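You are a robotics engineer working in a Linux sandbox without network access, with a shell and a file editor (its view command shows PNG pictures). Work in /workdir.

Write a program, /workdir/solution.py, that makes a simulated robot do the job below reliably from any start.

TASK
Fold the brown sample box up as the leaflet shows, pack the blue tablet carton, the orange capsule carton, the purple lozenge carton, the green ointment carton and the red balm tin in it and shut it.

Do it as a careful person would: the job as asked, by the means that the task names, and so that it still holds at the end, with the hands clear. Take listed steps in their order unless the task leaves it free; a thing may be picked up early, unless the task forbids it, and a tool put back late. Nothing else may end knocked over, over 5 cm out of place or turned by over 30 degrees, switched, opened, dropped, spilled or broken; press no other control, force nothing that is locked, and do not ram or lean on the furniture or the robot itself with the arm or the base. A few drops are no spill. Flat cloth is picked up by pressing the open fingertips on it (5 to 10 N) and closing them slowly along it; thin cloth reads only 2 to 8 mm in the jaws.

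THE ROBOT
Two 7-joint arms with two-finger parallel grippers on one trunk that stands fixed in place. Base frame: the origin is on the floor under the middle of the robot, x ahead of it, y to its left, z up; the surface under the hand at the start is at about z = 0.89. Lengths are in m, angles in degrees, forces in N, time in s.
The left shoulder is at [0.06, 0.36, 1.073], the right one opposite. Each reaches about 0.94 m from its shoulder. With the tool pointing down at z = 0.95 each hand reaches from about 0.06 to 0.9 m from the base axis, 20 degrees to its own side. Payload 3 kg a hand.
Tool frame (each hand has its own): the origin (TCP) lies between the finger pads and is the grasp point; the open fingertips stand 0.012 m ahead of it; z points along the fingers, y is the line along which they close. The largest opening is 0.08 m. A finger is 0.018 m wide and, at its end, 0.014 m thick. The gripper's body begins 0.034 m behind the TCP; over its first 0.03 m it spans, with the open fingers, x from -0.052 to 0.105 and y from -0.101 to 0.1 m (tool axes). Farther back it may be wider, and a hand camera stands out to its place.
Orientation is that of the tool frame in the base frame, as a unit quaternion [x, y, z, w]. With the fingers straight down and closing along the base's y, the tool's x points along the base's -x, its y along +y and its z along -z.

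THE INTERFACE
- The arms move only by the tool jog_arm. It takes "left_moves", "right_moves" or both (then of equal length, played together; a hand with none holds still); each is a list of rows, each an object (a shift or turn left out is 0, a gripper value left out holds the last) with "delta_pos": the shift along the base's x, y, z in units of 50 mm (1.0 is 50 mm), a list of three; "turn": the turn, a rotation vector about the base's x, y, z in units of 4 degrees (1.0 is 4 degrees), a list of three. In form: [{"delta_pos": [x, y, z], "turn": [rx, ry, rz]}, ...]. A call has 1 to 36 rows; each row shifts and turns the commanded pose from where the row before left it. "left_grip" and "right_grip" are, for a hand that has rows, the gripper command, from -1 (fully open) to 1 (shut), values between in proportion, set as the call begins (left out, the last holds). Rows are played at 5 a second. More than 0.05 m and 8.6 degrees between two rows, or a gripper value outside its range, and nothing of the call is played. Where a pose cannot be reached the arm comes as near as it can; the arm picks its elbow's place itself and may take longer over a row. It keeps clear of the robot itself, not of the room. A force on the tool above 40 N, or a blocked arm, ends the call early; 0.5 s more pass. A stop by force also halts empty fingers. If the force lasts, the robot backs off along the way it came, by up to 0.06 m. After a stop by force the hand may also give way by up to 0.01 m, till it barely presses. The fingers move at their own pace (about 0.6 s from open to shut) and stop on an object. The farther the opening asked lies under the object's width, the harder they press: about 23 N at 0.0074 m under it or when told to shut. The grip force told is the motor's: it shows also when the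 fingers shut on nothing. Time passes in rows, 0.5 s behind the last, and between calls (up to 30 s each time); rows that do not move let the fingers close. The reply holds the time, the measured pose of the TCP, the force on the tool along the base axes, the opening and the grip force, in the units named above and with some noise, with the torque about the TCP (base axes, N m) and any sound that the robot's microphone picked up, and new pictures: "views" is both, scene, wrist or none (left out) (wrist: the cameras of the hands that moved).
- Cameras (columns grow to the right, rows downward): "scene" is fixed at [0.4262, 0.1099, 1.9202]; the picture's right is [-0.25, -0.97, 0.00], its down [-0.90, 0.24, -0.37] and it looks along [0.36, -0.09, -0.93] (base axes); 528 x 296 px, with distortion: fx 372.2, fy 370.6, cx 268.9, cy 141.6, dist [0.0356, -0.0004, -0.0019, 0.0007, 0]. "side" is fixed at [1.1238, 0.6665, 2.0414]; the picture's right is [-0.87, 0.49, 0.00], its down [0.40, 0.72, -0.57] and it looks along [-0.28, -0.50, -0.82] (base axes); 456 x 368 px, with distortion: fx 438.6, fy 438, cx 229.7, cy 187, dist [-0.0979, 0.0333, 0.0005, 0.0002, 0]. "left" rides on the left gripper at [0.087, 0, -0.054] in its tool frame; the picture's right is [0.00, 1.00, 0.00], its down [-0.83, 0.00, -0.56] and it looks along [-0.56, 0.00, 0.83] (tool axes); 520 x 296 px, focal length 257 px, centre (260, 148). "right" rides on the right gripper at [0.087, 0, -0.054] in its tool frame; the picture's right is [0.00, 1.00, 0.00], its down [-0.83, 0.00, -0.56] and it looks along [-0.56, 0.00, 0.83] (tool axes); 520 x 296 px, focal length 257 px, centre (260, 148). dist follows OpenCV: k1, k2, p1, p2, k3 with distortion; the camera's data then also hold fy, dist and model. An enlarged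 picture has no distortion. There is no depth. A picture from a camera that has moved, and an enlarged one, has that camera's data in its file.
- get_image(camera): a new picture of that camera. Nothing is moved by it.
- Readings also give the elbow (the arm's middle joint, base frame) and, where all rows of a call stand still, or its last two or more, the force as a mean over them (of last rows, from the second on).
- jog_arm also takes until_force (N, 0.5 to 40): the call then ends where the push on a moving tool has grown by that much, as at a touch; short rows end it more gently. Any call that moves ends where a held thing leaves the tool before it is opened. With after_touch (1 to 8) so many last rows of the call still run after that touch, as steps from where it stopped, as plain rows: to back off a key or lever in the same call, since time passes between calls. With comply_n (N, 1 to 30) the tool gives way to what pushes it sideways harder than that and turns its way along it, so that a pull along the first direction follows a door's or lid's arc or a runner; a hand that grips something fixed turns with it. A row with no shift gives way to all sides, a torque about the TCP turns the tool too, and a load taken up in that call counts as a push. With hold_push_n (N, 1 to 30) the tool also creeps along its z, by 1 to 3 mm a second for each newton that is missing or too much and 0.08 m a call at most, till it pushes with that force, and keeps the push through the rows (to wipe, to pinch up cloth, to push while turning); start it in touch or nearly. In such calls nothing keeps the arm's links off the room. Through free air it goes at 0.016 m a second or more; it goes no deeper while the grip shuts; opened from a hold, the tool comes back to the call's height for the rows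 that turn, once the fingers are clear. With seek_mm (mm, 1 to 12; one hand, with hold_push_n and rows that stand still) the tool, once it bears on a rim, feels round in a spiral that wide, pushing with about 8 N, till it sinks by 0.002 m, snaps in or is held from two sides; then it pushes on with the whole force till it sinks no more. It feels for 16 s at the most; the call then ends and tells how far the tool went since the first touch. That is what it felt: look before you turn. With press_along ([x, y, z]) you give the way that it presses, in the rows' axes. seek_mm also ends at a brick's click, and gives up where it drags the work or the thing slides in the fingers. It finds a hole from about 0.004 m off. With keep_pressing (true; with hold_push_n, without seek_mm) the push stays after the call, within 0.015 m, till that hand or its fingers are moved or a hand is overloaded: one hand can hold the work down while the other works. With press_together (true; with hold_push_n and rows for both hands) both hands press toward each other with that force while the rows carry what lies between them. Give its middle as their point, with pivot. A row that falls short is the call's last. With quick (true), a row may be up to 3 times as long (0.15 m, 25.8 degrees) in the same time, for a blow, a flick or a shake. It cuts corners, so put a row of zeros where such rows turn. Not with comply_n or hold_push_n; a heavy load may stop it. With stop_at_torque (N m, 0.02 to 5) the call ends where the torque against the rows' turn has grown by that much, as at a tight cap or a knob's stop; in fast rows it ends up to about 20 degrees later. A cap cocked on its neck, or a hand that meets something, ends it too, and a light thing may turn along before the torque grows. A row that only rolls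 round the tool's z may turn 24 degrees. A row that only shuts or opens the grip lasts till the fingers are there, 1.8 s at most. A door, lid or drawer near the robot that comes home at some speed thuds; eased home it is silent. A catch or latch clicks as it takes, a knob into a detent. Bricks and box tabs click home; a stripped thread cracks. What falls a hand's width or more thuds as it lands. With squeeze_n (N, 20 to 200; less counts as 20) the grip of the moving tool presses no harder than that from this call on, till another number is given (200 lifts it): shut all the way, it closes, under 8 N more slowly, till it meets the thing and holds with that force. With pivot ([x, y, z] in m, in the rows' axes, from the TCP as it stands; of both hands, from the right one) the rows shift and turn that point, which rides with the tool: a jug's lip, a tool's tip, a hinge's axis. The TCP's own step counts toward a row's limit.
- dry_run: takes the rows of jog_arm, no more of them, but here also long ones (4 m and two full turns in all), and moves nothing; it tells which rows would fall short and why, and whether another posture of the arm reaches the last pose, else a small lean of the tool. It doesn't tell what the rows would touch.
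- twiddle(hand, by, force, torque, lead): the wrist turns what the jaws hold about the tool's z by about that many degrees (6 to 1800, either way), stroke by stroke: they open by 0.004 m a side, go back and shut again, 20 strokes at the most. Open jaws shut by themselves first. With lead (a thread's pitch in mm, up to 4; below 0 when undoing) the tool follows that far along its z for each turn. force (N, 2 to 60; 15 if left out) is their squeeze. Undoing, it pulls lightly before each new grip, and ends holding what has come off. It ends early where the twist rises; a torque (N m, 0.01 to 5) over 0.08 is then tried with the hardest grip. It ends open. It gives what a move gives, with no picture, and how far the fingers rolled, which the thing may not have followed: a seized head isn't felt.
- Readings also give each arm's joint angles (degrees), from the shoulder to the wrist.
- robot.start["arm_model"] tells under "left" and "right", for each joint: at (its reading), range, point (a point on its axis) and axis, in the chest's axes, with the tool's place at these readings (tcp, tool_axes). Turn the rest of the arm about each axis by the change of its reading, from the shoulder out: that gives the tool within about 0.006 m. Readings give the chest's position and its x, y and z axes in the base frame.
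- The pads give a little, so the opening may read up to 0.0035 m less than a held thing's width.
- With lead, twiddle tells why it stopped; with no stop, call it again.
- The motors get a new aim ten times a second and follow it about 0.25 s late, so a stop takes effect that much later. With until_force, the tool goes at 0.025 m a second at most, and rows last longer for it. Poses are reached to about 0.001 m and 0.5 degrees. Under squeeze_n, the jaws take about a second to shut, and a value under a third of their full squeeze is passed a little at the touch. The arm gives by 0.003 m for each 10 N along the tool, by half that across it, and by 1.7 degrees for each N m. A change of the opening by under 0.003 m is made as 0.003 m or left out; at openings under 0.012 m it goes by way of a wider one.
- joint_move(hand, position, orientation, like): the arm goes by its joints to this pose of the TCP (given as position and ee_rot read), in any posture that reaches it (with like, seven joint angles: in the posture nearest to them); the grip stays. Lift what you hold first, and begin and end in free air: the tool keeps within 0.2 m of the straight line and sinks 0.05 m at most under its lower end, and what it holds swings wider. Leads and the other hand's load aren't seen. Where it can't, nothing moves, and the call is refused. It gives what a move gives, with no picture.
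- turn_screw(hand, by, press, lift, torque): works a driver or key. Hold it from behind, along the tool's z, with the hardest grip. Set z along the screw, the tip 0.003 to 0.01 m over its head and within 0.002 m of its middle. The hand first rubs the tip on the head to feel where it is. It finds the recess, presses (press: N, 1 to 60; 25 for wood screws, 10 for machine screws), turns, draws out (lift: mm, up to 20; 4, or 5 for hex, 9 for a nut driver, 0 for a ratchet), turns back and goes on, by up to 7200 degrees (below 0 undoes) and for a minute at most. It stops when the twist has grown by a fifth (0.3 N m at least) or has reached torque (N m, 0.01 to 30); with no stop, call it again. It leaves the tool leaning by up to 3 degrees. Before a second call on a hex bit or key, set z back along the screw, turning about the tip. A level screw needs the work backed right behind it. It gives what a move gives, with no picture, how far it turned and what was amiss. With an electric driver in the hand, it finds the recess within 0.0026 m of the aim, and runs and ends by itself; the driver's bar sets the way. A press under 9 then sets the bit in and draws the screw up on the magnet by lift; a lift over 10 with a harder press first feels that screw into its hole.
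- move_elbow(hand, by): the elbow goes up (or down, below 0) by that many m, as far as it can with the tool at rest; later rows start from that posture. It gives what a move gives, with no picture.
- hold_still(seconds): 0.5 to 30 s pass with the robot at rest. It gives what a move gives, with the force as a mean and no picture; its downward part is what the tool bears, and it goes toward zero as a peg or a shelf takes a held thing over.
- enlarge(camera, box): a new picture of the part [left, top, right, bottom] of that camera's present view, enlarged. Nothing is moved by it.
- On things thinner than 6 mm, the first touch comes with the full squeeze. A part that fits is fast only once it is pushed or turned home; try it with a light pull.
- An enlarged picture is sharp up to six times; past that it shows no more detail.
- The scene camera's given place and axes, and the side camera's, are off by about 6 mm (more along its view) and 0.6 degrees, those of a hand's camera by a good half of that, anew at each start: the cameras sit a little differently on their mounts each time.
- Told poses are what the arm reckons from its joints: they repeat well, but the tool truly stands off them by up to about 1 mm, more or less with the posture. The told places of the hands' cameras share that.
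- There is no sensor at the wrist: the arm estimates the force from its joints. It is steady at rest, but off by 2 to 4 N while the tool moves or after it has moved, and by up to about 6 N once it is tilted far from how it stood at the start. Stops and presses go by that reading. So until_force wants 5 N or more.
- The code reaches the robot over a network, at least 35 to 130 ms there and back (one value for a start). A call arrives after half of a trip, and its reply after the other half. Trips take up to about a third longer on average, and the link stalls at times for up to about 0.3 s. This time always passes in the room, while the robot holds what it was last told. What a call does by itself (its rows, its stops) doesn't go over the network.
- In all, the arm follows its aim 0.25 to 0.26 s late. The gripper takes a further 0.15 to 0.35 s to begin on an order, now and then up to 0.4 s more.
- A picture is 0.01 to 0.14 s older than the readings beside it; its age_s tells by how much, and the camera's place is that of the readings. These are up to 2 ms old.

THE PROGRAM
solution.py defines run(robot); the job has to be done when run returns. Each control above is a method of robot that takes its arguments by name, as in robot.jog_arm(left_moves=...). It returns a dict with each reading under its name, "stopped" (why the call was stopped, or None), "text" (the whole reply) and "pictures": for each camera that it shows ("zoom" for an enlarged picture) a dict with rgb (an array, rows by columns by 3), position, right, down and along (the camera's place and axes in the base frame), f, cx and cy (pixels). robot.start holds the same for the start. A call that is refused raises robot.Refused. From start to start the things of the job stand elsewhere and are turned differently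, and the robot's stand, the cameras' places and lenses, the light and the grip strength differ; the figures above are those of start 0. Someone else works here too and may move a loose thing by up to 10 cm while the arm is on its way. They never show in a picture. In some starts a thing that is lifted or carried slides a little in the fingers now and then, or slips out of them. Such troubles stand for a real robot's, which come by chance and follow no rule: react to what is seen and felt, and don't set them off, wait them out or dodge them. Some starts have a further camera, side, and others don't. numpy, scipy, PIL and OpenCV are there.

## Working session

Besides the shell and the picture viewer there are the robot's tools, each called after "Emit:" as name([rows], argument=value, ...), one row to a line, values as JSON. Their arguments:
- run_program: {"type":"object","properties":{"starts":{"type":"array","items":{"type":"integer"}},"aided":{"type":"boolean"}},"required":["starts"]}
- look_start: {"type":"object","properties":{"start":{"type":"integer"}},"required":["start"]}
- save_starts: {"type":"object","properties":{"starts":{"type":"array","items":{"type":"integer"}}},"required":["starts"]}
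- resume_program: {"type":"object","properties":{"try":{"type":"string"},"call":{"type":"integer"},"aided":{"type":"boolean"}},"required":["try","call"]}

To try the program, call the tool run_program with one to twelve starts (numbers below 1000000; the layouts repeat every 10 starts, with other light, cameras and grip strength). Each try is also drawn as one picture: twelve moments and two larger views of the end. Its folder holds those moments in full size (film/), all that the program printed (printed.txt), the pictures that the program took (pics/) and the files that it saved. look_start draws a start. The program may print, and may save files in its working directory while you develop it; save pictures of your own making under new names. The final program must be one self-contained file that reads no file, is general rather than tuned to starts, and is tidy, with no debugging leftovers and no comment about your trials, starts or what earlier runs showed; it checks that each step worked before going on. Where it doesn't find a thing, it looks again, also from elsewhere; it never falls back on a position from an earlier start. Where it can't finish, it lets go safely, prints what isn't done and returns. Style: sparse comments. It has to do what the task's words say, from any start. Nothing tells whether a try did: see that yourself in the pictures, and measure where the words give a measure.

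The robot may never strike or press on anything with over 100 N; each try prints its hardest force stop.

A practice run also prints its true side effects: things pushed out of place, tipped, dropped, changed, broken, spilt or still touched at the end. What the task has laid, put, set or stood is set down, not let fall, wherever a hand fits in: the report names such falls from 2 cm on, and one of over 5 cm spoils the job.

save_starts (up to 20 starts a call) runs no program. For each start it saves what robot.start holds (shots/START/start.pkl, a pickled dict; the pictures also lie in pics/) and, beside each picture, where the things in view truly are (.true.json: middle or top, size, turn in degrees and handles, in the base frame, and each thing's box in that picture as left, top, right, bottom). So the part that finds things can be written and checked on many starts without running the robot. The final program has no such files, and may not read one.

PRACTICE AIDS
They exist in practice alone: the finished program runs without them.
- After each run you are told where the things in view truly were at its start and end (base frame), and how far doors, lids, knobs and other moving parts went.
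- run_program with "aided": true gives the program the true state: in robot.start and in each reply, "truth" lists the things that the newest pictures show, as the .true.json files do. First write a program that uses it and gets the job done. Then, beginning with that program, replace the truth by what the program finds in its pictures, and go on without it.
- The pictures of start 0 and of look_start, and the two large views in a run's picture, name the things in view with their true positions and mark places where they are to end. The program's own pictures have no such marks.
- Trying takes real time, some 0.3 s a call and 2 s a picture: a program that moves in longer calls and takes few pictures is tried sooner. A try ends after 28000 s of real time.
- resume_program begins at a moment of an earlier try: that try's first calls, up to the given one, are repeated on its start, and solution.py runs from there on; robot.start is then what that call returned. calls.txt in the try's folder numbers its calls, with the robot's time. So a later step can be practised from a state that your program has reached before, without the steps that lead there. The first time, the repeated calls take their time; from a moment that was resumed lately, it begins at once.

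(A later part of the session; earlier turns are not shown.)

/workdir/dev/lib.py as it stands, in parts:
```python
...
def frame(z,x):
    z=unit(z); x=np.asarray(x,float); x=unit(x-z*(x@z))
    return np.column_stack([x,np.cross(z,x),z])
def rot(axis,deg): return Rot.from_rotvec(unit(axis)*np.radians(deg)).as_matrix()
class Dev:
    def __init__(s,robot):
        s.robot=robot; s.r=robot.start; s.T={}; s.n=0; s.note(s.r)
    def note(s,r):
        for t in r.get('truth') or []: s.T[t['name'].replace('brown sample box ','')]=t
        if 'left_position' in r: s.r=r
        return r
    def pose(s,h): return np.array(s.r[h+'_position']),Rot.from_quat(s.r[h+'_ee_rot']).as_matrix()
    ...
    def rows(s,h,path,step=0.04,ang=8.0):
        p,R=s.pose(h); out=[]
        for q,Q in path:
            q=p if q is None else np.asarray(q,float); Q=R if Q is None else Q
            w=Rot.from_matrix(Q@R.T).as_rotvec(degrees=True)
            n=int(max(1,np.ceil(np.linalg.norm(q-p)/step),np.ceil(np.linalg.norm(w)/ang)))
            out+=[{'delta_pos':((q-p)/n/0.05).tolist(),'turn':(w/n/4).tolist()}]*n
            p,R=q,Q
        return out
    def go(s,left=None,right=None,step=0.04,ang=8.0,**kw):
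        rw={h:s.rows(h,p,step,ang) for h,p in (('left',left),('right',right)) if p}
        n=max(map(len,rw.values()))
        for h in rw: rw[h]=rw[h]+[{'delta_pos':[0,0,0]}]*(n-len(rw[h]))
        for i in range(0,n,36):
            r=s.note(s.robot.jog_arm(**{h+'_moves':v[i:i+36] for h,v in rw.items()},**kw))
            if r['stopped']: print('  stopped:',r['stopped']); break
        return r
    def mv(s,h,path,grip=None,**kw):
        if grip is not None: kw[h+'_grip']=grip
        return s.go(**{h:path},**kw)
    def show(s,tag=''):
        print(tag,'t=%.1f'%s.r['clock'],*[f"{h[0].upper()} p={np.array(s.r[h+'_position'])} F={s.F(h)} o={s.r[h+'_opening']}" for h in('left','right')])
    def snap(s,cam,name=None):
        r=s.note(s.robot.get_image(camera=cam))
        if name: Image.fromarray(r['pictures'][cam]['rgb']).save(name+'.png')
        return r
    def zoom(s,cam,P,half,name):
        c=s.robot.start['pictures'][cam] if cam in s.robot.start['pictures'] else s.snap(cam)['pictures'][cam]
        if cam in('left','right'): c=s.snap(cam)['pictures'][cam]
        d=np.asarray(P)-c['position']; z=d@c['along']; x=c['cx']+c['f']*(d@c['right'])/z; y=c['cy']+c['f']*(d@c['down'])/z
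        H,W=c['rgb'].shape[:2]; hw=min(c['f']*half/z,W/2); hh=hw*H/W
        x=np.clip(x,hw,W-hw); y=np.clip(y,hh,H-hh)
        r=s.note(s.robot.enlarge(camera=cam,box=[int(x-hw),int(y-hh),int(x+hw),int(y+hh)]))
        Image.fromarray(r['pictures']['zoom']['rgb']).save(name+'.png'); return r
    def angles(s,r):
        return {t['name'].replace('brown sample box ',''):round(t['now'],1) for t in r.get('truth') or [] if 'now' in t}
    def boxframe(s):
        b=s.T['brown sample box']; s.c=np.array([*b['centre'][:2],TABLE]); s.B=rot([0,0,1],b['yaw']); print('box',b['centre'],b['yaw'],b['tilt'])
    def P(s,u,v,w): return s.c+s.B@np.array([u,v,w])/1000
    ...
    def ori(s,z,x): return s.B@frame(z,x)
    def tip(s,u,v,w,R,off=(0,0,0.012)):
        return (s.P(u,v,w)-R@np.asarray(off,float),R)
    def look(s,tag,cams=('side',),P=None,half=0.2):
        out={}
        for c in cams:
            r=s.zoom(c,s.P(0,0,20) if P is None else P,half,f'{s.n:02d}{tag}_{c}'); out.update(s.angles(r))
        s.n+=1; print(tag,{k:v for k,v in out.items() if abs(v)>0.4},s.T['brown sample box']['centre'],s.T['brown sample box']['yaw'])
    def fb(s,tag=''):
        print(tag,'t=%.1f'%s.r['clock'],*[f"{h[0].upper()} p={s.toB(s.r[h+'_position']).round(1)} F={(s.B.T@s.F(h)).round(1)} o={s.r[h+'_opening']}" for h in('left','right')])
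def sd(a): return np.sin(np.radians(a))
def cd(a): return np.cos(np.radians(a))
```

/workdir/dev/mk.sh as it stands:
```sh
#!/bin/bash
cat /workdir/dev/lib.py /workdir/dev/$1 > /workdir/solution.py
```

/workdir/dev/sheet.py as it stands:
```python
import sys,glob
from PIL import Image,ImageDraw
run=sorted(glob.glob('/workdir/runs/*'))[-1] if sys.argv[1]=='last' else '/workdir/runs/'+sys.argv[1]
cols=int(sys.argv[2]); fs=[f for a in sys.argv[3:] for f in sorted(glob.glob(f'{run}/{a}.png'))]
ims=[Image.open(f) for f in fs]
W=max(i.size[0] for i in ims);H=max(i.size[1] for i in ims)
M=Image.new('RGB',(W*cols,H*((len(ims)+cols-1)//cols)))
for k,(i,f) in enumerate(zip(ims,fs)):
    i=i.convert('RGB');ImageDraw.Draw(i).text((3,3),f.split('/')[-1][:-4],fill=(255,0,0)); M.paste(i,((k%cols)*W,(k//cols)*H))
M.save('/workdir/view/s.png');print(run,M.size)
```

View /workdir/view/s.png

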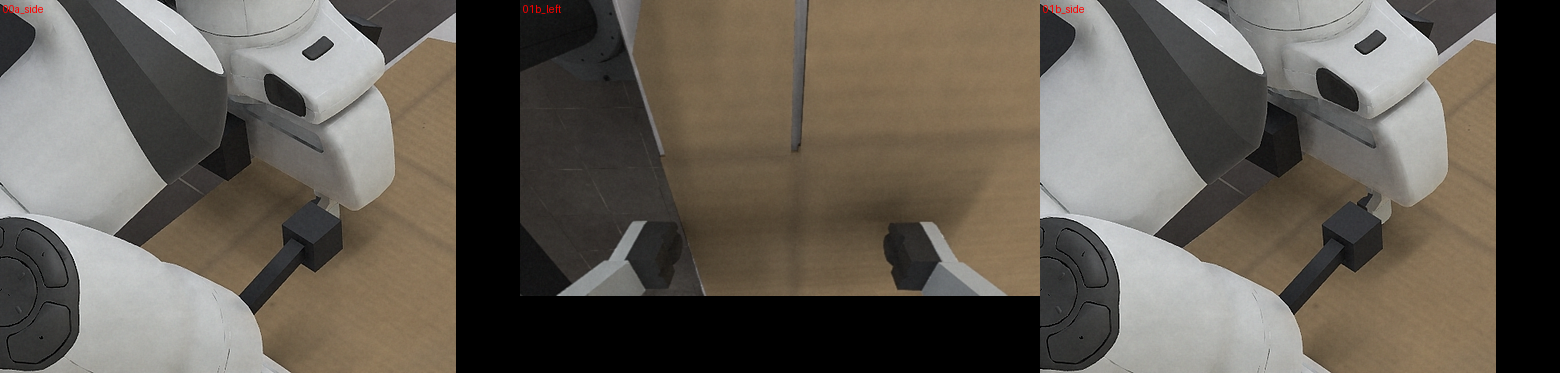

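```bash
cd /workdir; python3 - <<'E'
s=open('dev/lib.py').read()
s=s.replace("s.n=0; s.note(s.r)","s.n=0; s.note(s.r); s.cmd={h:s.pose(h) for h in('left','right')}")
s=s.replace("        p,R=s.pose(h); out=[]","        p,R=s.cmd[h]; out=[]")
s=s.replace("""            if r['stopped']: print('  stopped:',r['stopped']); break
""","""            if r['stopped']:
                print('  stopped:',r['stopped'][:110])
                for h in rw: s.cmd[h]=s.pose(h)
                break
            for h,v in rw.items():
                p,R=s.cmd[h]
                for w in v[i:i+36]:
                    p=p+np.array(w['delta_pos'])*0.05; R=Rot.from_rotvec(np.array(w.get('turn',[0,0,0]))*4,degrees=True).as_matrix()@R
                s.cmd[h]=(p,R)
""")
s+='''
def arc(c,r,a0,a1,n):
    return [(c[0]+r*cd(a),c[1]+r*sd(a)) for a in np.linspace(a0,a1,n+1)[1:]]
'''
open('dev/lib.py','w').write(s)
E
cat > dev/e2.py <<'E'
def run(robot):
    d=Dev(robot); d.boxframe()
    Rr=d.ori([0,sd(35),-cd(35)],[0,1,0])
    Rl=d.B@rot([0,1,0],-3.5)@frame([0,0,-1],[0,1,0])
    A=(0,-0.04,0.012)
    d.go(left=[d.tip(-150,30,80,Rl,A)],right=[d.tip(0,-100,60,Rr)],right_grip=1); d.fb()
    d.go(right=[d.tip(0,-100,15,Rr),d.tip(0,-100,3,Rr)],left=[d.tip(-150,30,10,Rl,A)],step=0.01); d.fb('hold')
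    d.mv('left',[d.tip(-150,30,0,Rl,A)],step=0.003); d.fb('touch')
    for u in(-146,-144,-143,-142):
        d.mv('left',[d.tip(u,30,0,Rl,A)],step=0.001); d.fb('in')
    for a in (4,8,12,18,25):
        d.mv('left',[d.tip(-96.5-45.5*cd(a),30,45.5*sd(a),Rl,A)],step=0.001); d.fb('up')
        if a in(8,25): d.look('b',P=d.P(-100,0,20),half=0.15,cams=('side','left'))
E
dev/mk.sh e2.py
```

```text
(no output)
```

Emit:
run_program(starts=[9], aided=true)

```text
start 9: the program ran to its end; ended at 19 s after 18 calls; force stops 0; side effects: sb box front is still touched; picture: runs/005_start9/film.png
truly, at the start (base frame, m): brown sample box middle [0.676, 0.005, 0.891], turned 7.0 degrees; blue tablet carton middle [0.674, -0.302, 0.903], turned -89.0 degrees; brown sample box inside top [0.676, 0.007, 0.893], turned 7.0 degrees; orange capsule carton middle [0.749, -0.3, 0.903], turned -89.0 degrees; purple lozenge carton middle [0.95, 0.219, 0.903], turned -179.0 degrees; green ointment carton middle [0.951, 0.134, 0.904], turned -179.0 degrees; red balm tin middle [0.824, -0.299, 0.903], turned -89.0 degrees; brown sample box left lid wing middle [0.544, 0.184, 0.891], turned to 0.0 degrees (shut 90.0, open 0.0); brown sample box left back ear middle [0.546, 0.087, 0.891], turned to 0.0 degrees (shut 90.0, open 0.0); brown sample box lid middle [0.654, 0.194, 0.891], turned to -0.0 degrees (shut 90.0, open 0.0); brown sample box lid flap middle [0.643, 0.281, 0.891], turned to 0.0 degrees (shut 90.0, open 0.0); brown sample box inner wall middle [0.694, -0.145, 0.891], turned to -0.0 degrees (shut 90.0, open 0.0); brown sample box left front ear middle [0.569, -0.108, 0.891], turned to -0.0 degrees (shut 90.0, open 0.0); brown sample box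 back wall middle [0.665, 0.102, 0.891], turned to -0.0 degrees (shut 90.0, open 0.0); steel sample tray middle [0.749, -0.3, 0.896], turned -89.0 degrees; brown sample box wall top middle [0.691, -0.119, 0.891], turned to -0.0 degrees (shut 90.0, open 0.0)
truly, at the end (base frame, m): brown sample box middle [0.677, 0.005, 0.892], turned 7.0 degrees; blue tablet carton middle [0.674, -0.302, 0.903], turned -89.0 degrees; brown sample box inside top [0.677, 0.007, 0.893], turned 7.0 degrees; orange capsule carton middle [0.749, -0.3, 0.903], turned -89.0 degrees; purple lozenge carton middle [0.95, 0.219, 0.903], turned -179.0 degrees; green ointment carton middle [0.951, 0.134, 0.904], turned -179.0 degrees; red balm tin middle [0.824, -0.299, 0.903], turned -89.0 degrees; brown sample box front wall middle [0.688, -0.092, 0.891], turned to -0.0 degrees (shut 90.0, open 0.0); brown sample box wall top middle [0.692, -0.119, 0.891], turned to 0.3 degrees (shut 90.0, open 0.0); brown sample box inner wall middle [0.695, -0.145, 0.892], turned to -0.0 degrees (shut 90.0, open 0.0); brown sample box left side middle [0.558, -0.009, 0.892], turned to 0.0 degrees (shut 90.0, open 0.0); brown sample box left back ear middle [0.546, 0.087, 0.892], turned to 0.0 degrees (shut 90.0, open 0.0); brown sample box left front ear middle [0.57, -0.108, 0.892], turned to 0.0 degrees (shut 90.0, open 0.0); brown sample box right front ear middle [0.808, -0.08, 0.892], turned to 0.0 degrees (shut 90.0, open 0.0); brown sample box back wall middle [0.665, 0.102, 0.892], turned to -0.0 degrees (shut 90.0, open 0.0); brown sample box right side middle [0.796, 0.019, 0.892], turned to 0.0 degrees (shut 90.0, open 0.0)
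truly, parts that move: brown sample box left lid wing turns from 90 (shut) to 0 (open) degrees: 0 at the start, 0 to 0 on the way, 0 at the end; brown sample box left back ear turns from 90 (shut) to 0 (open) degrees: 0 at the start, 0 to 0 on the way, 0 at the end; brown sample box lid turns from 90 (shut) to 0 (open) degrees: -0 at the start, -0 to -0 on the way, -0 at the end; brown sample box lid flap turns from 90 (shut) to 0 (open) degrees: 0 at the start, 0 to 0 on the way, 0 at the end; brown sample box inner wall turns from 90 (shut) to 0 (open) degrees: -0 at the start, -0 to -0 on the way, -0 at the end; brown sample box left front ear turns from 90 (shut) to 0 (open) degrees: -0 at the start, -0 to -0 on the way, 0 at the end; brown sample box back wall turns from 90 (shut) to 0 (open) degrees: -0 at the start, -0 to -0 on the way, -0 at the end; brown sample box wall top turns from 90 (shut) to 0 (open) degrees: -0 at the start, -0 to 0.3 on the way, 0.3 at the end
box [0.676, 0.005, 0.891] 7.0 0
 t=3.1 L p=[-111.2   30.3   94.4] F=[ 1.6 -2.6  0.1] o=0.0799 R p=[  -0.2 -106.7   69.7] F=[-1.8 -1.8  0.9] o=0.0
hold t=5.3 L p=[-111.4   30.6   24.7] F=[ 1.9 -2.6  0. ] o=0.0799 R p=[   0.6 -107.    17.8] F=[-1.9 -1.9 10.7] o=0.0
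touch t=6.6 L p=[-111.5   30.7   15.4] F=[ 1.  -2.7  0.9] o=0.0799 R p=[   0.6 -107.    17.8] F=[-1.5 -1.3 10.7] o=0.0
in t=8.2 L p=[-107.9   30.3   15.3] F=[-2.4 -3.4  1.6] o=0.0799 R p=[   0.6 -107.    17.8] F=[-1.4 -1.4 10.7] o=0.0
in t=9.3 L p=[-105.5   30.    15.1] F=[-2.  -3.   0.7] o=0.0799 R p=[   0.6 -107.    17.8] F=[-1.3 -1.5 10.5] o=0.0
in t=10.3 L p=[-105.3   30.    15. ] F=[-2.4 -2.8  0.9] o=0.0799 R p=[   0.6 -107.    17.8] F=[-1.4 -1.4 10.5] o=0.0
in t=11.1 L p=[-103.8   30.1   15.3] F=[-2.4 -3.1  0.6] o=0.0799 R p=[   0.6 -107.    17.8] F=[-1.3 -1.4 10.5] o=0.0
up t=12.5 L p=[-103.1   30.5   17.6] F=[-1.4 -2.2 -2.9] o=0.0799 R p=[   0.7 -107.    17.8] F=[-0.9 -1.4 10.4] o=0.0
up t=13.8 L p=[-102.8   31.1   20.7] F=[ 0.3 -1.4 -1.9] o=0.0799 R p=[   0.7 -107.    17.8] F=[-1.  -1.5 10.6] o=0.0
b {} [0.677, 0.005, 0.892] 7.0
up t=15.6 L p=[-101.7   30.7   23.9] F=[ 0.6 -1.1 -1.5] o=0.0799 R p=[   0.7 -107.    17.8] F=[-1.2 -1.6 10.6] o=0.0
up t=17.1 L p=[-101.5   30.1   28.7] F=[ 0.9 -1.2 -2.7] o=0.0799 R p=[   0.7 -107.    17.8] F=[-1.2 -1.4 10.7] o=0.0
up t=18.9 L p=[-99.9  30.1  33.5] F=[ 2.3 -0.9  0.4] o=0.0799 R p=[   0.7 -107.    17.8] F=[-1.1 -1.5 10.6] o=0.0
b {} [0.677, 0.005, 0.892] 7.0
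```

```bash
cd /workdir; python3 dev/sheet.py last 4 '0*'
```

```text
/workdir/runs/005_start9 (2080, 373)
```

View /workdir/view/s.png

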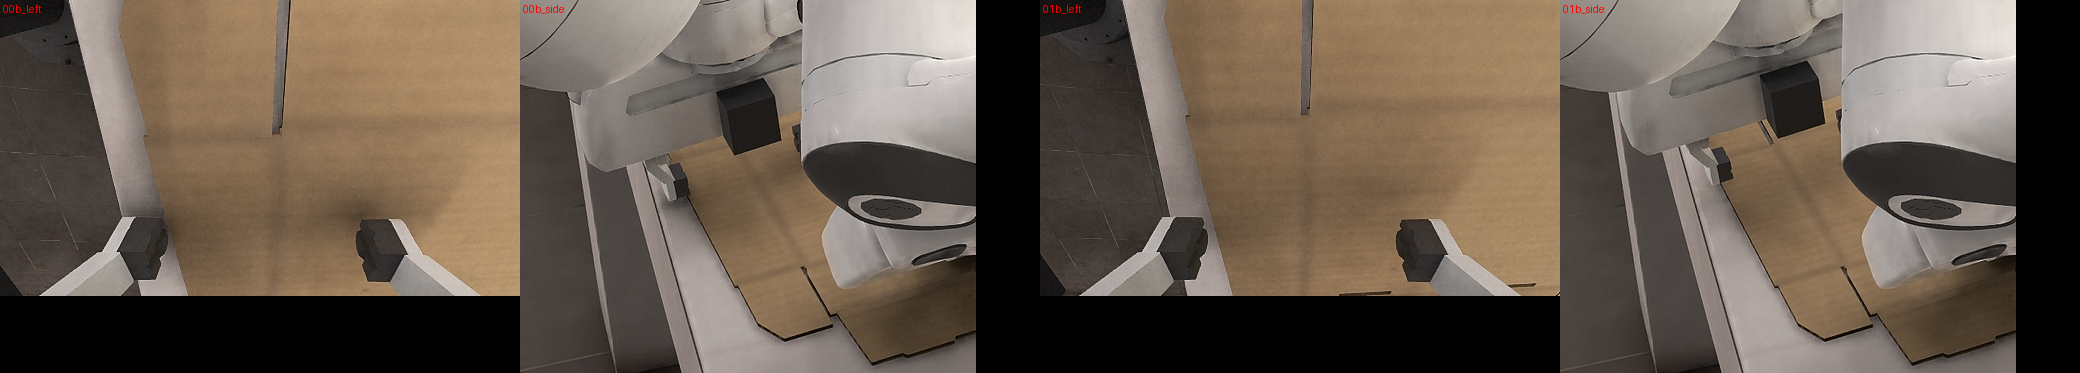

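```bash
cd /workdir; cat > dev/e2.py <<'E'
def run(robot):
    d=Dev(robot); d.boxframe()
    Rr=d.ori([0,sd(35),-cd(35)],[0,1,0])
    Rl=d.B@rot([0,1,0],-3.5)@frame([0,0,-1],[0,1,0])
    A=(0,-0.04,0.012)
    d.go(left=[d.tip(-150,0,80,Rl,A)],right=[d.tip(0,-100,60,Rr)],right_grip=1)
    d.go(right=[d.tip(0,-100,15,Rr),d.tip(0,-100,-1,Rr)],left=[d.tip(-150,0,10,Rl,A)],step=0.01); d.fb('hold')
    d.mv('left',[d.tip(-150,0,-1,Rl,A)],step=0.003); d.fb('touch')
    def z(n):
        r=d.note(robot.enlarge(camera='left',box=[100,200,230,290])); Image.fromarray(r['pictures']['zoom']['rgb']).save(n+'.png'); print(d.angles(r),d.T['brown sample box']['centre'])
    z('00')
    for u in(-144,-142,-141,-140,-139):
        d.mv('left',[d.tip(u,0,-1,Rl,A)],step=0.002); d.fb('in')
    z('01')
    for a in (4,8,12,18,25):
        d.mv('left',[d.tip(-96.5-42*cd(a),0,42*sd(a)-1,Rl,A)],step=0.002); d.fb('up')
        if a in(8,25): z(f'02_{a:02d}')
E
dev/mk.sh e2.py
```

```text
(no output)
```

Emit:
run_program(starts=[9], aided=true)

```text
start 9: the program ran to its end; ended at 17 s after 17 calls; force stops 0; side effects: sb box front is still touched; picture: runs/006_start9/film.png
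truly, at the start (base frame, m): brown sample box middle [0.676, 0.005, 0.891], turned 7.0 degrees; blue tablet carton middle [0.674, -0.302, 0.903], turned -89.0 degrees; brown sample box inside top [0.676, 0.007, 0.893], turned 7.0 degrees; orange capsule carton middle [0.749, -0.3, 0.903], turned -89.0 degrees; purple lozenge carton middle [0.95, 0.219, 0.903], turned -179.0 degrees; green ointment carton middle [0.951, 0.134, 0.904], turned -179.0 degrees; red balm tin middle [0.824, -0.299, 0.903], turned -89.0 degrees; brown sample box left lid wing middle [0.544, 0.184, 0.891], turned to 0.0 degrees (shut 90.0, open 0.0); brown sample box left back ear middle [0.546, 0.087, 0.891], turned to 0.0 degrees (shut 90.0, open 0.0); brown sample box lid middle [0.654, 0.194, 0.891], turned to -0.0 degrees (shut 90.0, open 0.0); brown sample box lid flap middle [0.643, 0.281, 0.891], turned to 0.0 degrees (shut 90.0, open 0.0); brown sample box inner wall middle [0.694, -0.145, 0.891], turned to -0.0 degrees (shut 90.0, open 0.0); brown sample box left front ear middle [0.569, -0.108, 0.891], turned to -0.0 degrees (shut 90.0, open 0.0); brown sample box back wall middle [0.665, 0.102, 0.891], turned to -0.0 degrees (shut 90.0, open 0.0); steel sample tray middle [0.749, -0.3, 0.896], turned -89.0 degrees; brown sample box wall top middle [0.691, -0.119, 0.891], turned to -0.0 degrees (shut 90.0, open 0.0)
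truly, at the end (base frame, m): brown sample box middle [0.68, 0.005, 0.892], turned 6.0 degrees; blue tablet carton middle [0.674, -0.302, 0.903], turned -89.0 degrees; brown sample box inside top [0.68, 0.007, 0.893], turned 6.0 degrees; orange capsule carton middle [0.749, -0.3, 0.903], turned -89.0 degrees; purple lozenge carton middle [0.95, 0.219, 0.903], turned -179.0 degrees; green ointment carton middle [0.951, 0.134, 0.904], turned -179.0 degrees; red balm tin middle [0.824, -0.299, 0.903], turned -89.0 degrees; brown sample box front wall middle [0.691, -0.092, 0.891], turned to 0.1 degrees (shut 90.0, open 0.0); brown sample box wall top middle [0.693, -0.119, 0.891], turned to 0.4 degrees (shut 90.0, open 0.0); brown sample box left side middle [0.561, -0.008, 0.892], turned to 0.0 degrees (shut 90.0, open 0.0); brown sample box inner wall middle [0.696, -0.145, 0.892], turned to 0.0 degrees (shut 90.0, open 0.0); brown sample box left front ear middle [0.571, -0.107, 0.892], turned to 0.9 degrees (shut 90.0, open 0.0); brown sample box left back ear middle [0.551, 0.089, 0.892], turned to -0.0 degrees (shut 90.0, open 0.0); brown sample box right front ear middle [0.81, -0.082, 0.892], turned to 1.3 degrees (shut 90.0, open 0.0); brown sample box back wall middle [0.67, 0.102, 0.892], turned to -0.4 degrees (shut 90.0, open 0.0); brown sample box right side middle [0.8, 0.018, 0.892], turned to 0.0 degrees (shut 90.0, open 0.0)
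truly, parts that move: brown sample box left lid wing turns from 90 (shut) to 0 (open) degrees: 0 at the start, 0 to 0 on the way, 0 at the end; brown sample box left back ear turns from 90 (shut) to 0 (open) degrees: 0 at the start, 0 to 0 on the way, -0 at the end; brown sample box lid turns from 90 (shut) to 0 (open) degrees: -0 at the start, -0 to -0 on the way, -0 at the end; brown sample box lid flap turns from 90 (shut) to 0 (open) degrees: 0 at the start, 0 to 0 on the way, 0 at the end; brown sample box inner wall turns from 90 (shut) to 0 (open) degrees: -0 at the start, -0 to -0 on the way, 0 at the end; brown sample box left front ear turns from 90 (shut) to 0 (open) degrees: -0 at the start, -0 to 0.9 on the way, 0.9 at the end; brown sample box back wall turns from 90 (shut) to 0 (open) degrees: -0 at the start, -0.9 to -0 on the way, -0.4 at the end; brown sample box wall top turns from 90 (shut) to 0 (open) degrees: -0 at the start, -0 to 0.4 on the way, 0.4 at the end
box [0.676, 0.005, 0.891] 7.0 0
hold t=5.3 L p=[-110.7    0.5   24.8] F=[ 0.8 -1.4 -0.3] o=0.0799 R p=[  -0.  -107.    17.8] F=[-5.3 -1.2 16.6] o=0.0
touch t=6.6 L p=[-110.7    0.7   15.1] F=[-0.2 -1.3  3. ] o=0.0799 R p=[  -0.  -107.    17.9] F=[-5.1 -1.3 16.5] o=0.0
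{'left side': 0.0, 'front wall': -0.1, 'wall top': 0.4, 'inner wall': 0.0, 'left back ear': -0.0, 'left front ear': 0.0, 'right front ear': 0.0, 'back wall': -0.0, 'right side': 0.0} [0.676, 0.005, 0.892]
in t=8.1 L p=[-106.    -0.1   14.7] F=[-4.7 -3.7  3.8] o=0.0799 R p=[  -0.  -107.    17.9] F=[-4.7 -1.  16.4] o=0.0
in t=8.9 L p=[-104.     0.2   14.8] F=[-4.8 -3.   3.4] o=0.0799 R p=[  -0.  -107.    17.9] F=[-4.8 -1.3 16.7] o=0.0
in t=9.7 L p=[-103.2   -0.1   14.9] F=[-7.1 -0.9  4. ] o=0.0799 R p=[   0.1 -107.    17.9] F=[-4.2 -1.3 16.5] o=0.0
in t=10.4 L p=[-103.2   -0.1   14.9] F=[-7.9 -2.5  3.7] o=0.0799 R p=[   0.1 -107.    17.9] F=[-4.2 -1.1 16.3] o=0.0
in t=11.2 L p=[-102.6   -0.2   14.7] F=[-9.1 -1.8  3.7] o=0.0799 R p=[   0.6 -107.3   17.8] F=[-2.3 -1.  15.9] o=0.0
{'front wall': -0.1, 'left side': -0.0, 'wall top': 0.4, 'inner wall': 0.0, 'left back ear': -0.0, 'left front ear': 0.0, 'right front ear': 0.0, 'back wall': -0.0, 'right side': 0.0} [0.677, 0.005, 0.892]
up t=12.3 L p=[-101.     0.5   15. ] F=[-6.9 -1.5 -1.1] o=0.0799 R p=[   1.6 -107.6   17.8] F=[ 0.7 -1.7 15.6] o=0.0
up t=13.2 L p=[-100.1    0.8   17.4] F=[-6.2 -1.4 -2.6] o=0.0799 R p=[   1.9 -107.6   17.8] F=[ 1.7 -1.9 15.3] o=0.0
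{'front wall': 0.0, 'left side': 2.9, 'wall top': 0.4, 'inner wall': 0.0, 'left back ear': -0.0, 'left front ear': 0.0, 'right front ear': 0.1, 'back wall': -0.2, 'right side': 0.0} [0.679, 0.005, 0.892]
up t=14.3 L p=[-100.3    0.9   19.3] F=[-5.9 -2.  -2. ] o=0.0799 R p=[   2.  -107.6   17.8] F=[ 2.1 -1.8 15.1] o=0.0
up t=15.5 L p=[-99.3   0.6  24. ] F=[-5.6 -1.5 -2.2] o=0.0799 R p=[   2.6 -107.9   17.8] F=[ 3.1 -1.6 14.8] o=0.0
up t=16.6 L p=[-95.   -0.3  30.6] F=[ 0.7 -1.9 -1.8] o=0.0799 R p=[   2.6 -107.9   17.8] F=[ 2.7 -1.5 15. ] o=0.0
{'front wall': 0.1, 'wall top': 0.4, 'left side': 0.0, 'inner wall': 0.0, 'left front ear': 0.9, 'left back ear': -0.0, 'right front ear': 1.3, 'back wall': -0.4, 'right side': 0.0} [0.68, 0.005, 0.892]
```

```bash
cd /workdir; python3 dev/sheet.py last 2 '0*'
```

```text
/workdir/runs/006_start9 (1040, 592)
```

View /workdir/view/s.png

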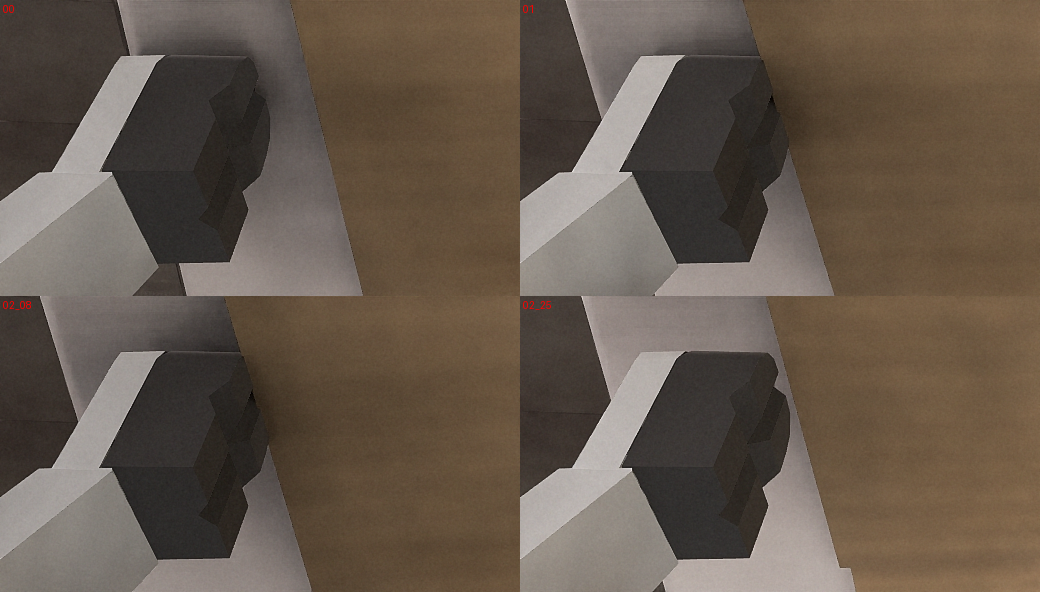

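```bash
cd /workdir; cat >> dev/lib.py <<'E'
def gripcmd(o): return float(np.clip(1-o/40,-1,1))
E
cat > dev/e3.py <<'E'
def run(robot):
    d=Dev(robot); d.boxframe()
    def pose(th,press,sB=-31):
        PA=np.array([47*cd(th)+1.2*sd(th),1.5+47*sd(th)-1.2*cd(th)])
        phi=0
        for _ in range(8):
            PB=np.array([sB,3+max(0,12*sd(phi))]); e=PA-PB; phi=np.degrees(np.arctan2(e[1],e[0]))
        M=(PA+PB)/2
        R=d.B@rot([0,1,0],phi)@frame([0,0,-1],[0,1,0])
        return d.tip(-96.5-M[0],0,M[1]-press,R),np.linalg.norm(e)
    Rr=d.ori([0,sd(15),-cd(15)],[0,-1,0])
    p0,_=pose(0,0)
    d.go(left=[(p0[0]+[0,0,0.08],p0[1])],right=[d.tip(-100,-150,100,Rr)])
    d.go(left=[(p0[0]+[0,0,0.01],p0[1])],right=[d.tip(-100,-150,50,Rr)])
    def z(n):
        r=d.zoom('right',d.P(-100,0,20),0.08,n); print(d.angles(r),d.T['brown sample box']['centre'],d.r['left_grip_force'],d.r['left_ft_torque'])
    d.mv('left',[pose(0,8)[0]],step=0.004); d.fb('press'); z('00')
    d.mv('left',[pose(0,8)[0]]*5,grip=gripcmd(62),squeeze_n=20); d.fb('sq'); z('01')
    for th in (10,20,30,45,55):
        d.mv('left',[pose(th,8)[0]],ang=2); d.fb('th%d o=%.1f'%(th,pose(th,8)[1])); z(f'02_{th}')
    d.mv('left',[(d.cmd['left'][0]+[0,0,0.05],None)],grip=-1); z('03')
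E
dev/mk.sh e3.py
```

```text
(no output)
```

Emit:
run_program(starts=[9], aided=true)

```text
start 9: the program ran to its end; ended at 17 s after 26 calls; force stops 0; side effects: none; picture: runs/007_start9/film.png
truly, at the start (base frame, m): brown sample box middle [0.676, 0.005, 0.891], turned 7.0 degrees; blue tablet carton middle [0.674, -0.302, 0.903], turned -89.0 degrees; brown sample box inside top [0.676, 0.007, 0.893], turned 7.0 degrees; orange capsule carton middle [0.749, -0.3, 0.903], turned -89.0 degrees; purple lozenge carton middle [0.95, 0.219, 0.903], turned -179.0 degrees; green ointment carton middle [0.951, 0.134, 0.904], turned -179.0 degrees; red balm tin middle [0.824, -0.299, 0.903], turned -89.0 degrees; brown sample box left lid wing middle [0.544, 0.184, 0.891], turned to 0.0 degrees (shut 90.0, open 0.0); brown sample box left back ear middle [0.546, 0.087, 0.891], turned to 0.0 degrees (shut 90.0, open 0.0); brown sample box lid middle [0.654, 0.194, 0.891], turned to -0.0 degrees (shut 90.0, open 0.0); brown sample box lid flap middle [0.643, 0.281, 0.891], turned to 0.0 degrees (shut 90.0, open 0.0); brown sample box inner wall middle [0.694, -0.145, 0.891], turned to -0.0 degrees (shut 90.0, open 0.0); brown sample box left front ear middle [0.569, -0.108, 0.891], turned to -0.0 degrees (shut 90.0, open 0.0); brown sample box back wall middle [0.665, 0.102, 0.891], turned to -0.0 degrees (shut 90.0, open 0.0); steel sample tray middle [0.749, -0.3, 0.896], turned -89.0 degrees; brown sample box wall top middle [0.691, -0.119, 0.891], turned to -0.0 degrees (shut 90.0, open 0.0)
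truly, at the end (base frame, m): brown sample box middle [0.686, 0.007, 0.891], turned 7.0 degrees; blue tablet carton middle [0.674, -0.302, 0.903], turned -89.0 degrees; brown sample box inside top [0.686, 0.009, 0.893], turned 7.0 degrees; orange capsule carton middle [0.749, -0.3, 0.903], turned -89.0 degrees; purple lozenge carton middle [0.95, 0.219, 0.903], turned -179.0 degrees; green ointment carton middle [0.951, 0.134, 0.904], turned -179.0 degrees; red balm tin middle [0.824, -0.299, 0.903], turned -89.0 degrees; brown sample box left side middle [0.567, -0.008, 0.892], turned to 0.2 degrees (shut 90.0, open 0.0); brown sample box left front ear middle [0.58, -0.107, 0.892], turned to 0.0 degrees (shut 90.0, open 0.0); brown sample box left back ear middle [0.555, 0.088, 0.892], turned to 0.0 degrees (shut 90.0, open 0.0); brown sample box inner wall middle [0.706, -0.143, 0.892], turned to -0.0 degrees (shut 90.0, open 0.0); brown sample box wall top middle [0.702, -0.117, 0.892], turned to -0.0 degrees (shut 90.0, open 0.0); brown sample box front wall middle [0.699, -0.09, 0.892], turned to 0.1 degrees (shut 90.0, open 0.0); brown sample box back wall middle [0.674, 0.104, 0.891], turned to 0.0 degrees (shut 90.0, open 0.0); brown sample box left lid wing middle [0.553, 0.185, 0.892], turned to 0.1 degrees (shut 90.0, open 0.0); steel sample tray middle [0.749, -0.3, 0.896], turned -89.0 degrees
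truly, parts that move: brown sample box left lid wing turns from 90 (shut) to 0 (open) degrees: 0 at the start, 0 to 0.1 on the way, 0.1 at the end; brown sample box left back ear turns from 90 (shut) to 0 (open) degrees: 0 at the start, 0 to 0 on the way, 0 at the end; brown sample box lid turns from 90 (shut) to 0 (open) degrees: -0 at the start, -0 to -0 on the way, -0 at the end; brown sample box lid flap turns from 90 (shut) to 0 (open) degrees: 0 at the start, 0 to 0 on the way, 0 at the end; brown sample box inner wall turns from 90 (shut) to 0 (open) degrees: -0 at the start, -0 to -0 on the way, -0 at the end; brown sample box left front ear turns from 90 (shut) to 0 (open) degrees: -0 at the start, -0 to -0 on the way, 0 at the end; brown sample box back wall turns from 90 (shut) to 0 (open) degrees: -0 at the start, -0 to 0.1 on the way, 0 at the end; brown sample box wall top turns from 90 (shut) to 0 (open) degrees: -0 at the start, -0 to -0 on the way, -0 at the end
   13.8] F=[-2.4  2.7 15.3] o=0.0799 R p=[-101.  -152.    61.6] F=[ 2.4 -1.   0.6] o=0.0799
{'left side': 0.0, 'left front ear': 0.0, 'left back ear': 0.0, 'inner wall': 0.0, 'wall top': 0.0, 'front wall': 0.0, 'back wall': 0.0, 'left lid wing': 0.0} [0.676, 0.005, 0.891] 0.0 [0.19, 0.66, 0.05]
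sq t=8.4 L p=[-105.9   -1.6   13.7] F=[-2.5  0.4 14.1] o=0.0632 R p=[-101.1 -152.    61.6] F=[ 2.4 -0.9  0.5] o=0.0799
{'left side': 0.3, 'left front ear': 0.0, 'left back ear': 0.0, 'inner wall': -0.0, 'wall top': -0.0, 'front wall': 0.2, 'back wall': 0.1, 'left lid wing': 0.1} [0.682, 0.006, 0.891] 6.6 [0.29, 0.58, -0.01]
th10 o=77.6 t=9.8 L p=[-104.    -1.8   16.3] F=[-3.  -1.8 11.8] o=0.0629 R p=[-101.  -152.    61.6] F=[ 2.2 -1.1  0.5] o=0.0799
{'left side': 6.4, 'left front ear': 0.0, 'left back ear': 0.0, 'inner wall': -0.0, 'wall top': -0.0, 'front wall': 0.2, 'back wall': 0.0, 'left lid wing': 0.1} [0.683, 0.006, 0.891] 5.0 [0.19, -0.38, 0.01]
th20 o=76.5 t=11.1 L p=[-101.1   -1.6   20.2] F=[-0.2 -3.7  8.5] o=0.0615 R p=[-101.  -152.1   61.5] F=[ 2.  -0.7  0.3] o=0.0799
{'left side': 0.1, 'left front ear': 0.0, 'left back ear': 0.0, 'inner wall': -0.0, 'wall top': -0.0, 'front wall': 0.2, 'back wall': 0.0, 'left lid wing': 0.1} [0.684, 0.006, 0.891] 0.1 [0.2, -0.17, -0.25]
th30 o=74.5 t=12.5 L p=[-98.5  -1.4  24.1] F=[-3.2 -0.4  6.5] o=0.0612 R p=[-100.9 -152.1   61.5] F=[ 1.5 -0.6 -0.1] o=0.0799
{'left side': 0.1, 'left front ear': 0.0, 'left back ear': 0.0, 'inner wall': -0.0, 'wall top': -0.0, 'front wall': 0.2, 'back wall': 0.0, 'left lid wing': 0.1} [0.684, 0.006, 0.891] 0.0 [0.01, -0.29, -0.1]
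th45 o=70.2 t=14.3 L p=[-94.2  -1.7  29.3] F=[-4.9 -2.1 10.9] o=0.0605 R p=[-101.  -152.1   61.5] F=[ 1.5 -0.9  0.2] o=0.0799
{'left side': 0.1, 'left front ear': 0.0, 'left back ear': 0.0, 'inner wall': -0.0, 'wall top': -0.0, 'front wall': 0.2, 'back wall': 0.0, 'left lid wing': 0.1} [0.685, 0.006, 0.891] 0.0 [0.18, -0.05, -0.23]
th55 o=66.5 t=15.7 L p=[-89.6  -1.7  32.5] F=[-4.7 -1.8 12.3] o=0.0602 R p=[-100.8 -152.2   61.5] F=[ 1.2 -1.1  0.9] o=0.0799
{'left side': 0.2, 'left front ear': 0.0, 'left back ear': 0.0, 'inner wall': -0.0, 'wall top': -0.0, 'front wall': 0.1, 'back wall': 0.0, 'left lid wing': 0.1} [0.686, 0.006, 0.891] 0.1 [0.01, -0.07, -0.2]
{'left side': 0.2, 'left front ear': 0.0, 'left back ear': 0.0, 'inner wall': -0.0, 'wall top': -0.0, 'front wall': 0.1, 'back wall': 0.0, 'left lid wing': 0.1} [0.686, 0.007, 0.891] 0.1 [0.11, 0.45, -0.26]
```

```bash
cd /workdir; python3 dev/sheet.py last 3 '0*'
```

```text
/workdir/runs/007_start9 (1560, 888)
```

View /workdir/view/s.png

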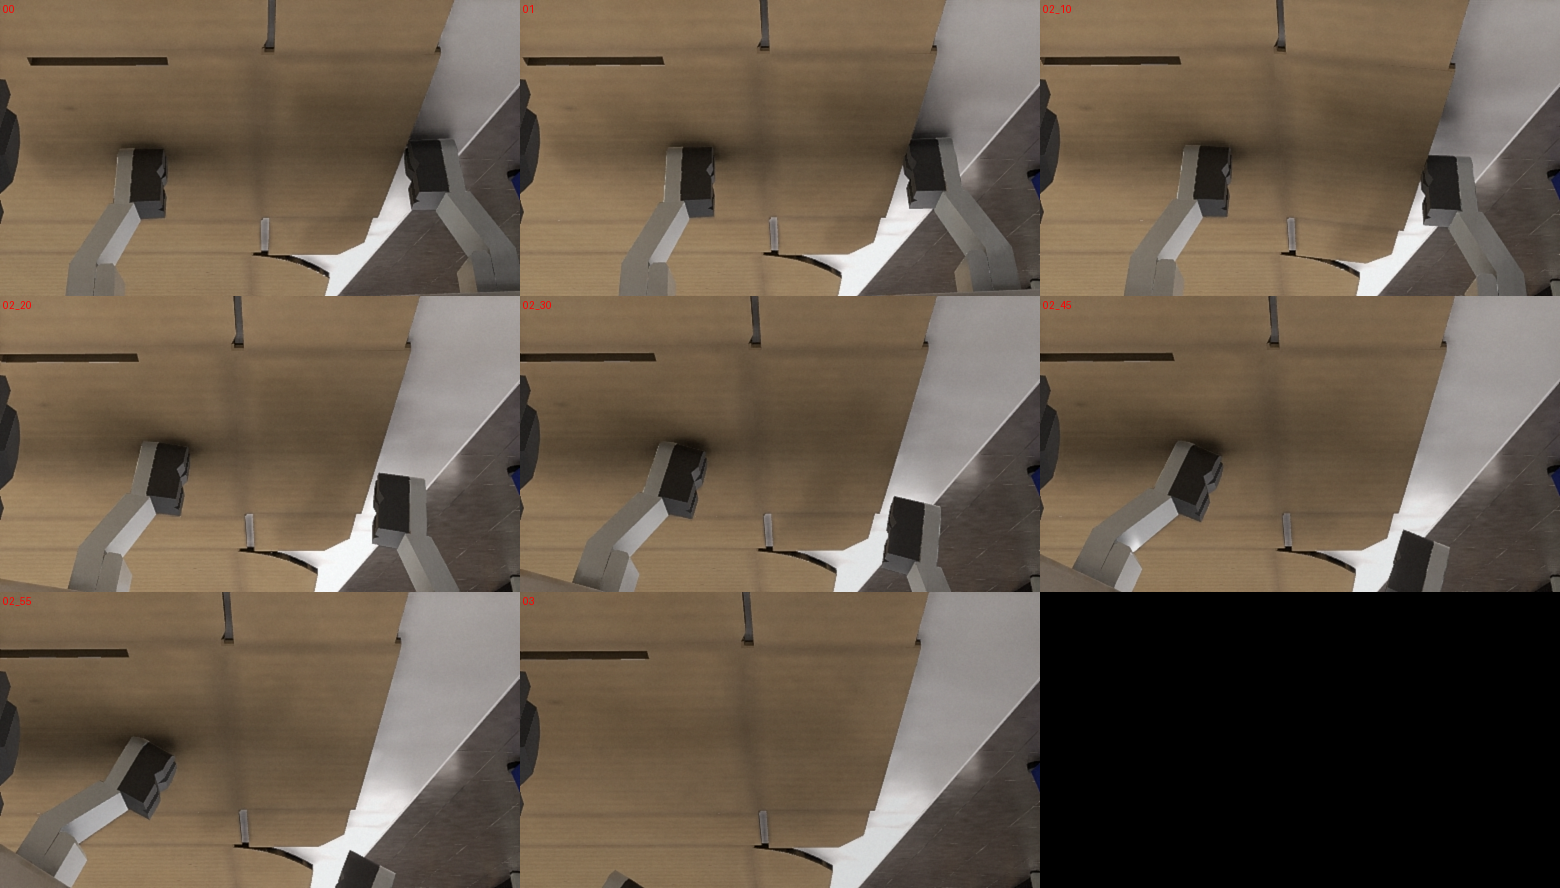

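```bash
cd /workdir; cat >> dev/lib.py <<'E'
def truth(d,cam='scene'):
    r=d.snap(cam); return {k:v for k,v in d.angles(r).items() if abs(v)>0.6}
E
cat > dev/e4.py <<'E'
def run(robot):
    d=Dev(robot); d.boxframe()
    Rr=d.ori([0,sd(35),-cd(35)],[0,1,0])
    Rl=d.ori([sd(45),0,-cd(45)],[1,0,0])
    d.go(right=[d.tip(0,-60,60,Rr)],left=[d.tip(-230,40,120,Rl)],left_grip=1)
    d.go(right=[d.tip(0,-60,15,Rr),d.tip(0,-60,-1,Rr)],step=0.01); d.fb('hold')
    d.go(right=[d.tip(-32,-60,-1,Rr)],step=0.004); d.fb('drag')
    d.snap('right'); d.boxframe()
    d.mv('left',[d.tip(-170,40,-20,Rl),d.tip(-132,40,-15,Rl)]); d.fb('under')
    C=(0,0,0.012)
    def P(th,r=38):
        tilt=45 if th<60 else 45-(th-60)*0.0
        R=d.ori([sd(tilt),0,-cd(tilt)],[1,0,0])
        return d.tip(-96.5-r*cd(th)-1.5*sd(th),40,1.5+r*sd(th)-1.5*cd(th),R,(0.008,0,0.011))
    last=-5
    for th in (15,30,60,90,120):
        d.mv('left',[P(a) for a in np.arange(last,th+1,5)],step=0.01); d.fb(f'at {th}'); print(truth(d,'right'))
        last=max(-5,th-65)
        d.mv('left',[P(a) for a in np.arange(th,last-1,-5)],step=0.01); d.fb('back'); r=d.snap('right',f'0_{th:03d}'); print(d.angles(r))
    d.mv('left',[(d.cmd['left'][0]+[-0.04,0,0],None)]); print(truth(d,'right'))
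    robot.hold_still(seconds=20); print(truth(d,'right'))
E
dev/mk.sh e4.py
```

```text
(no output)
```

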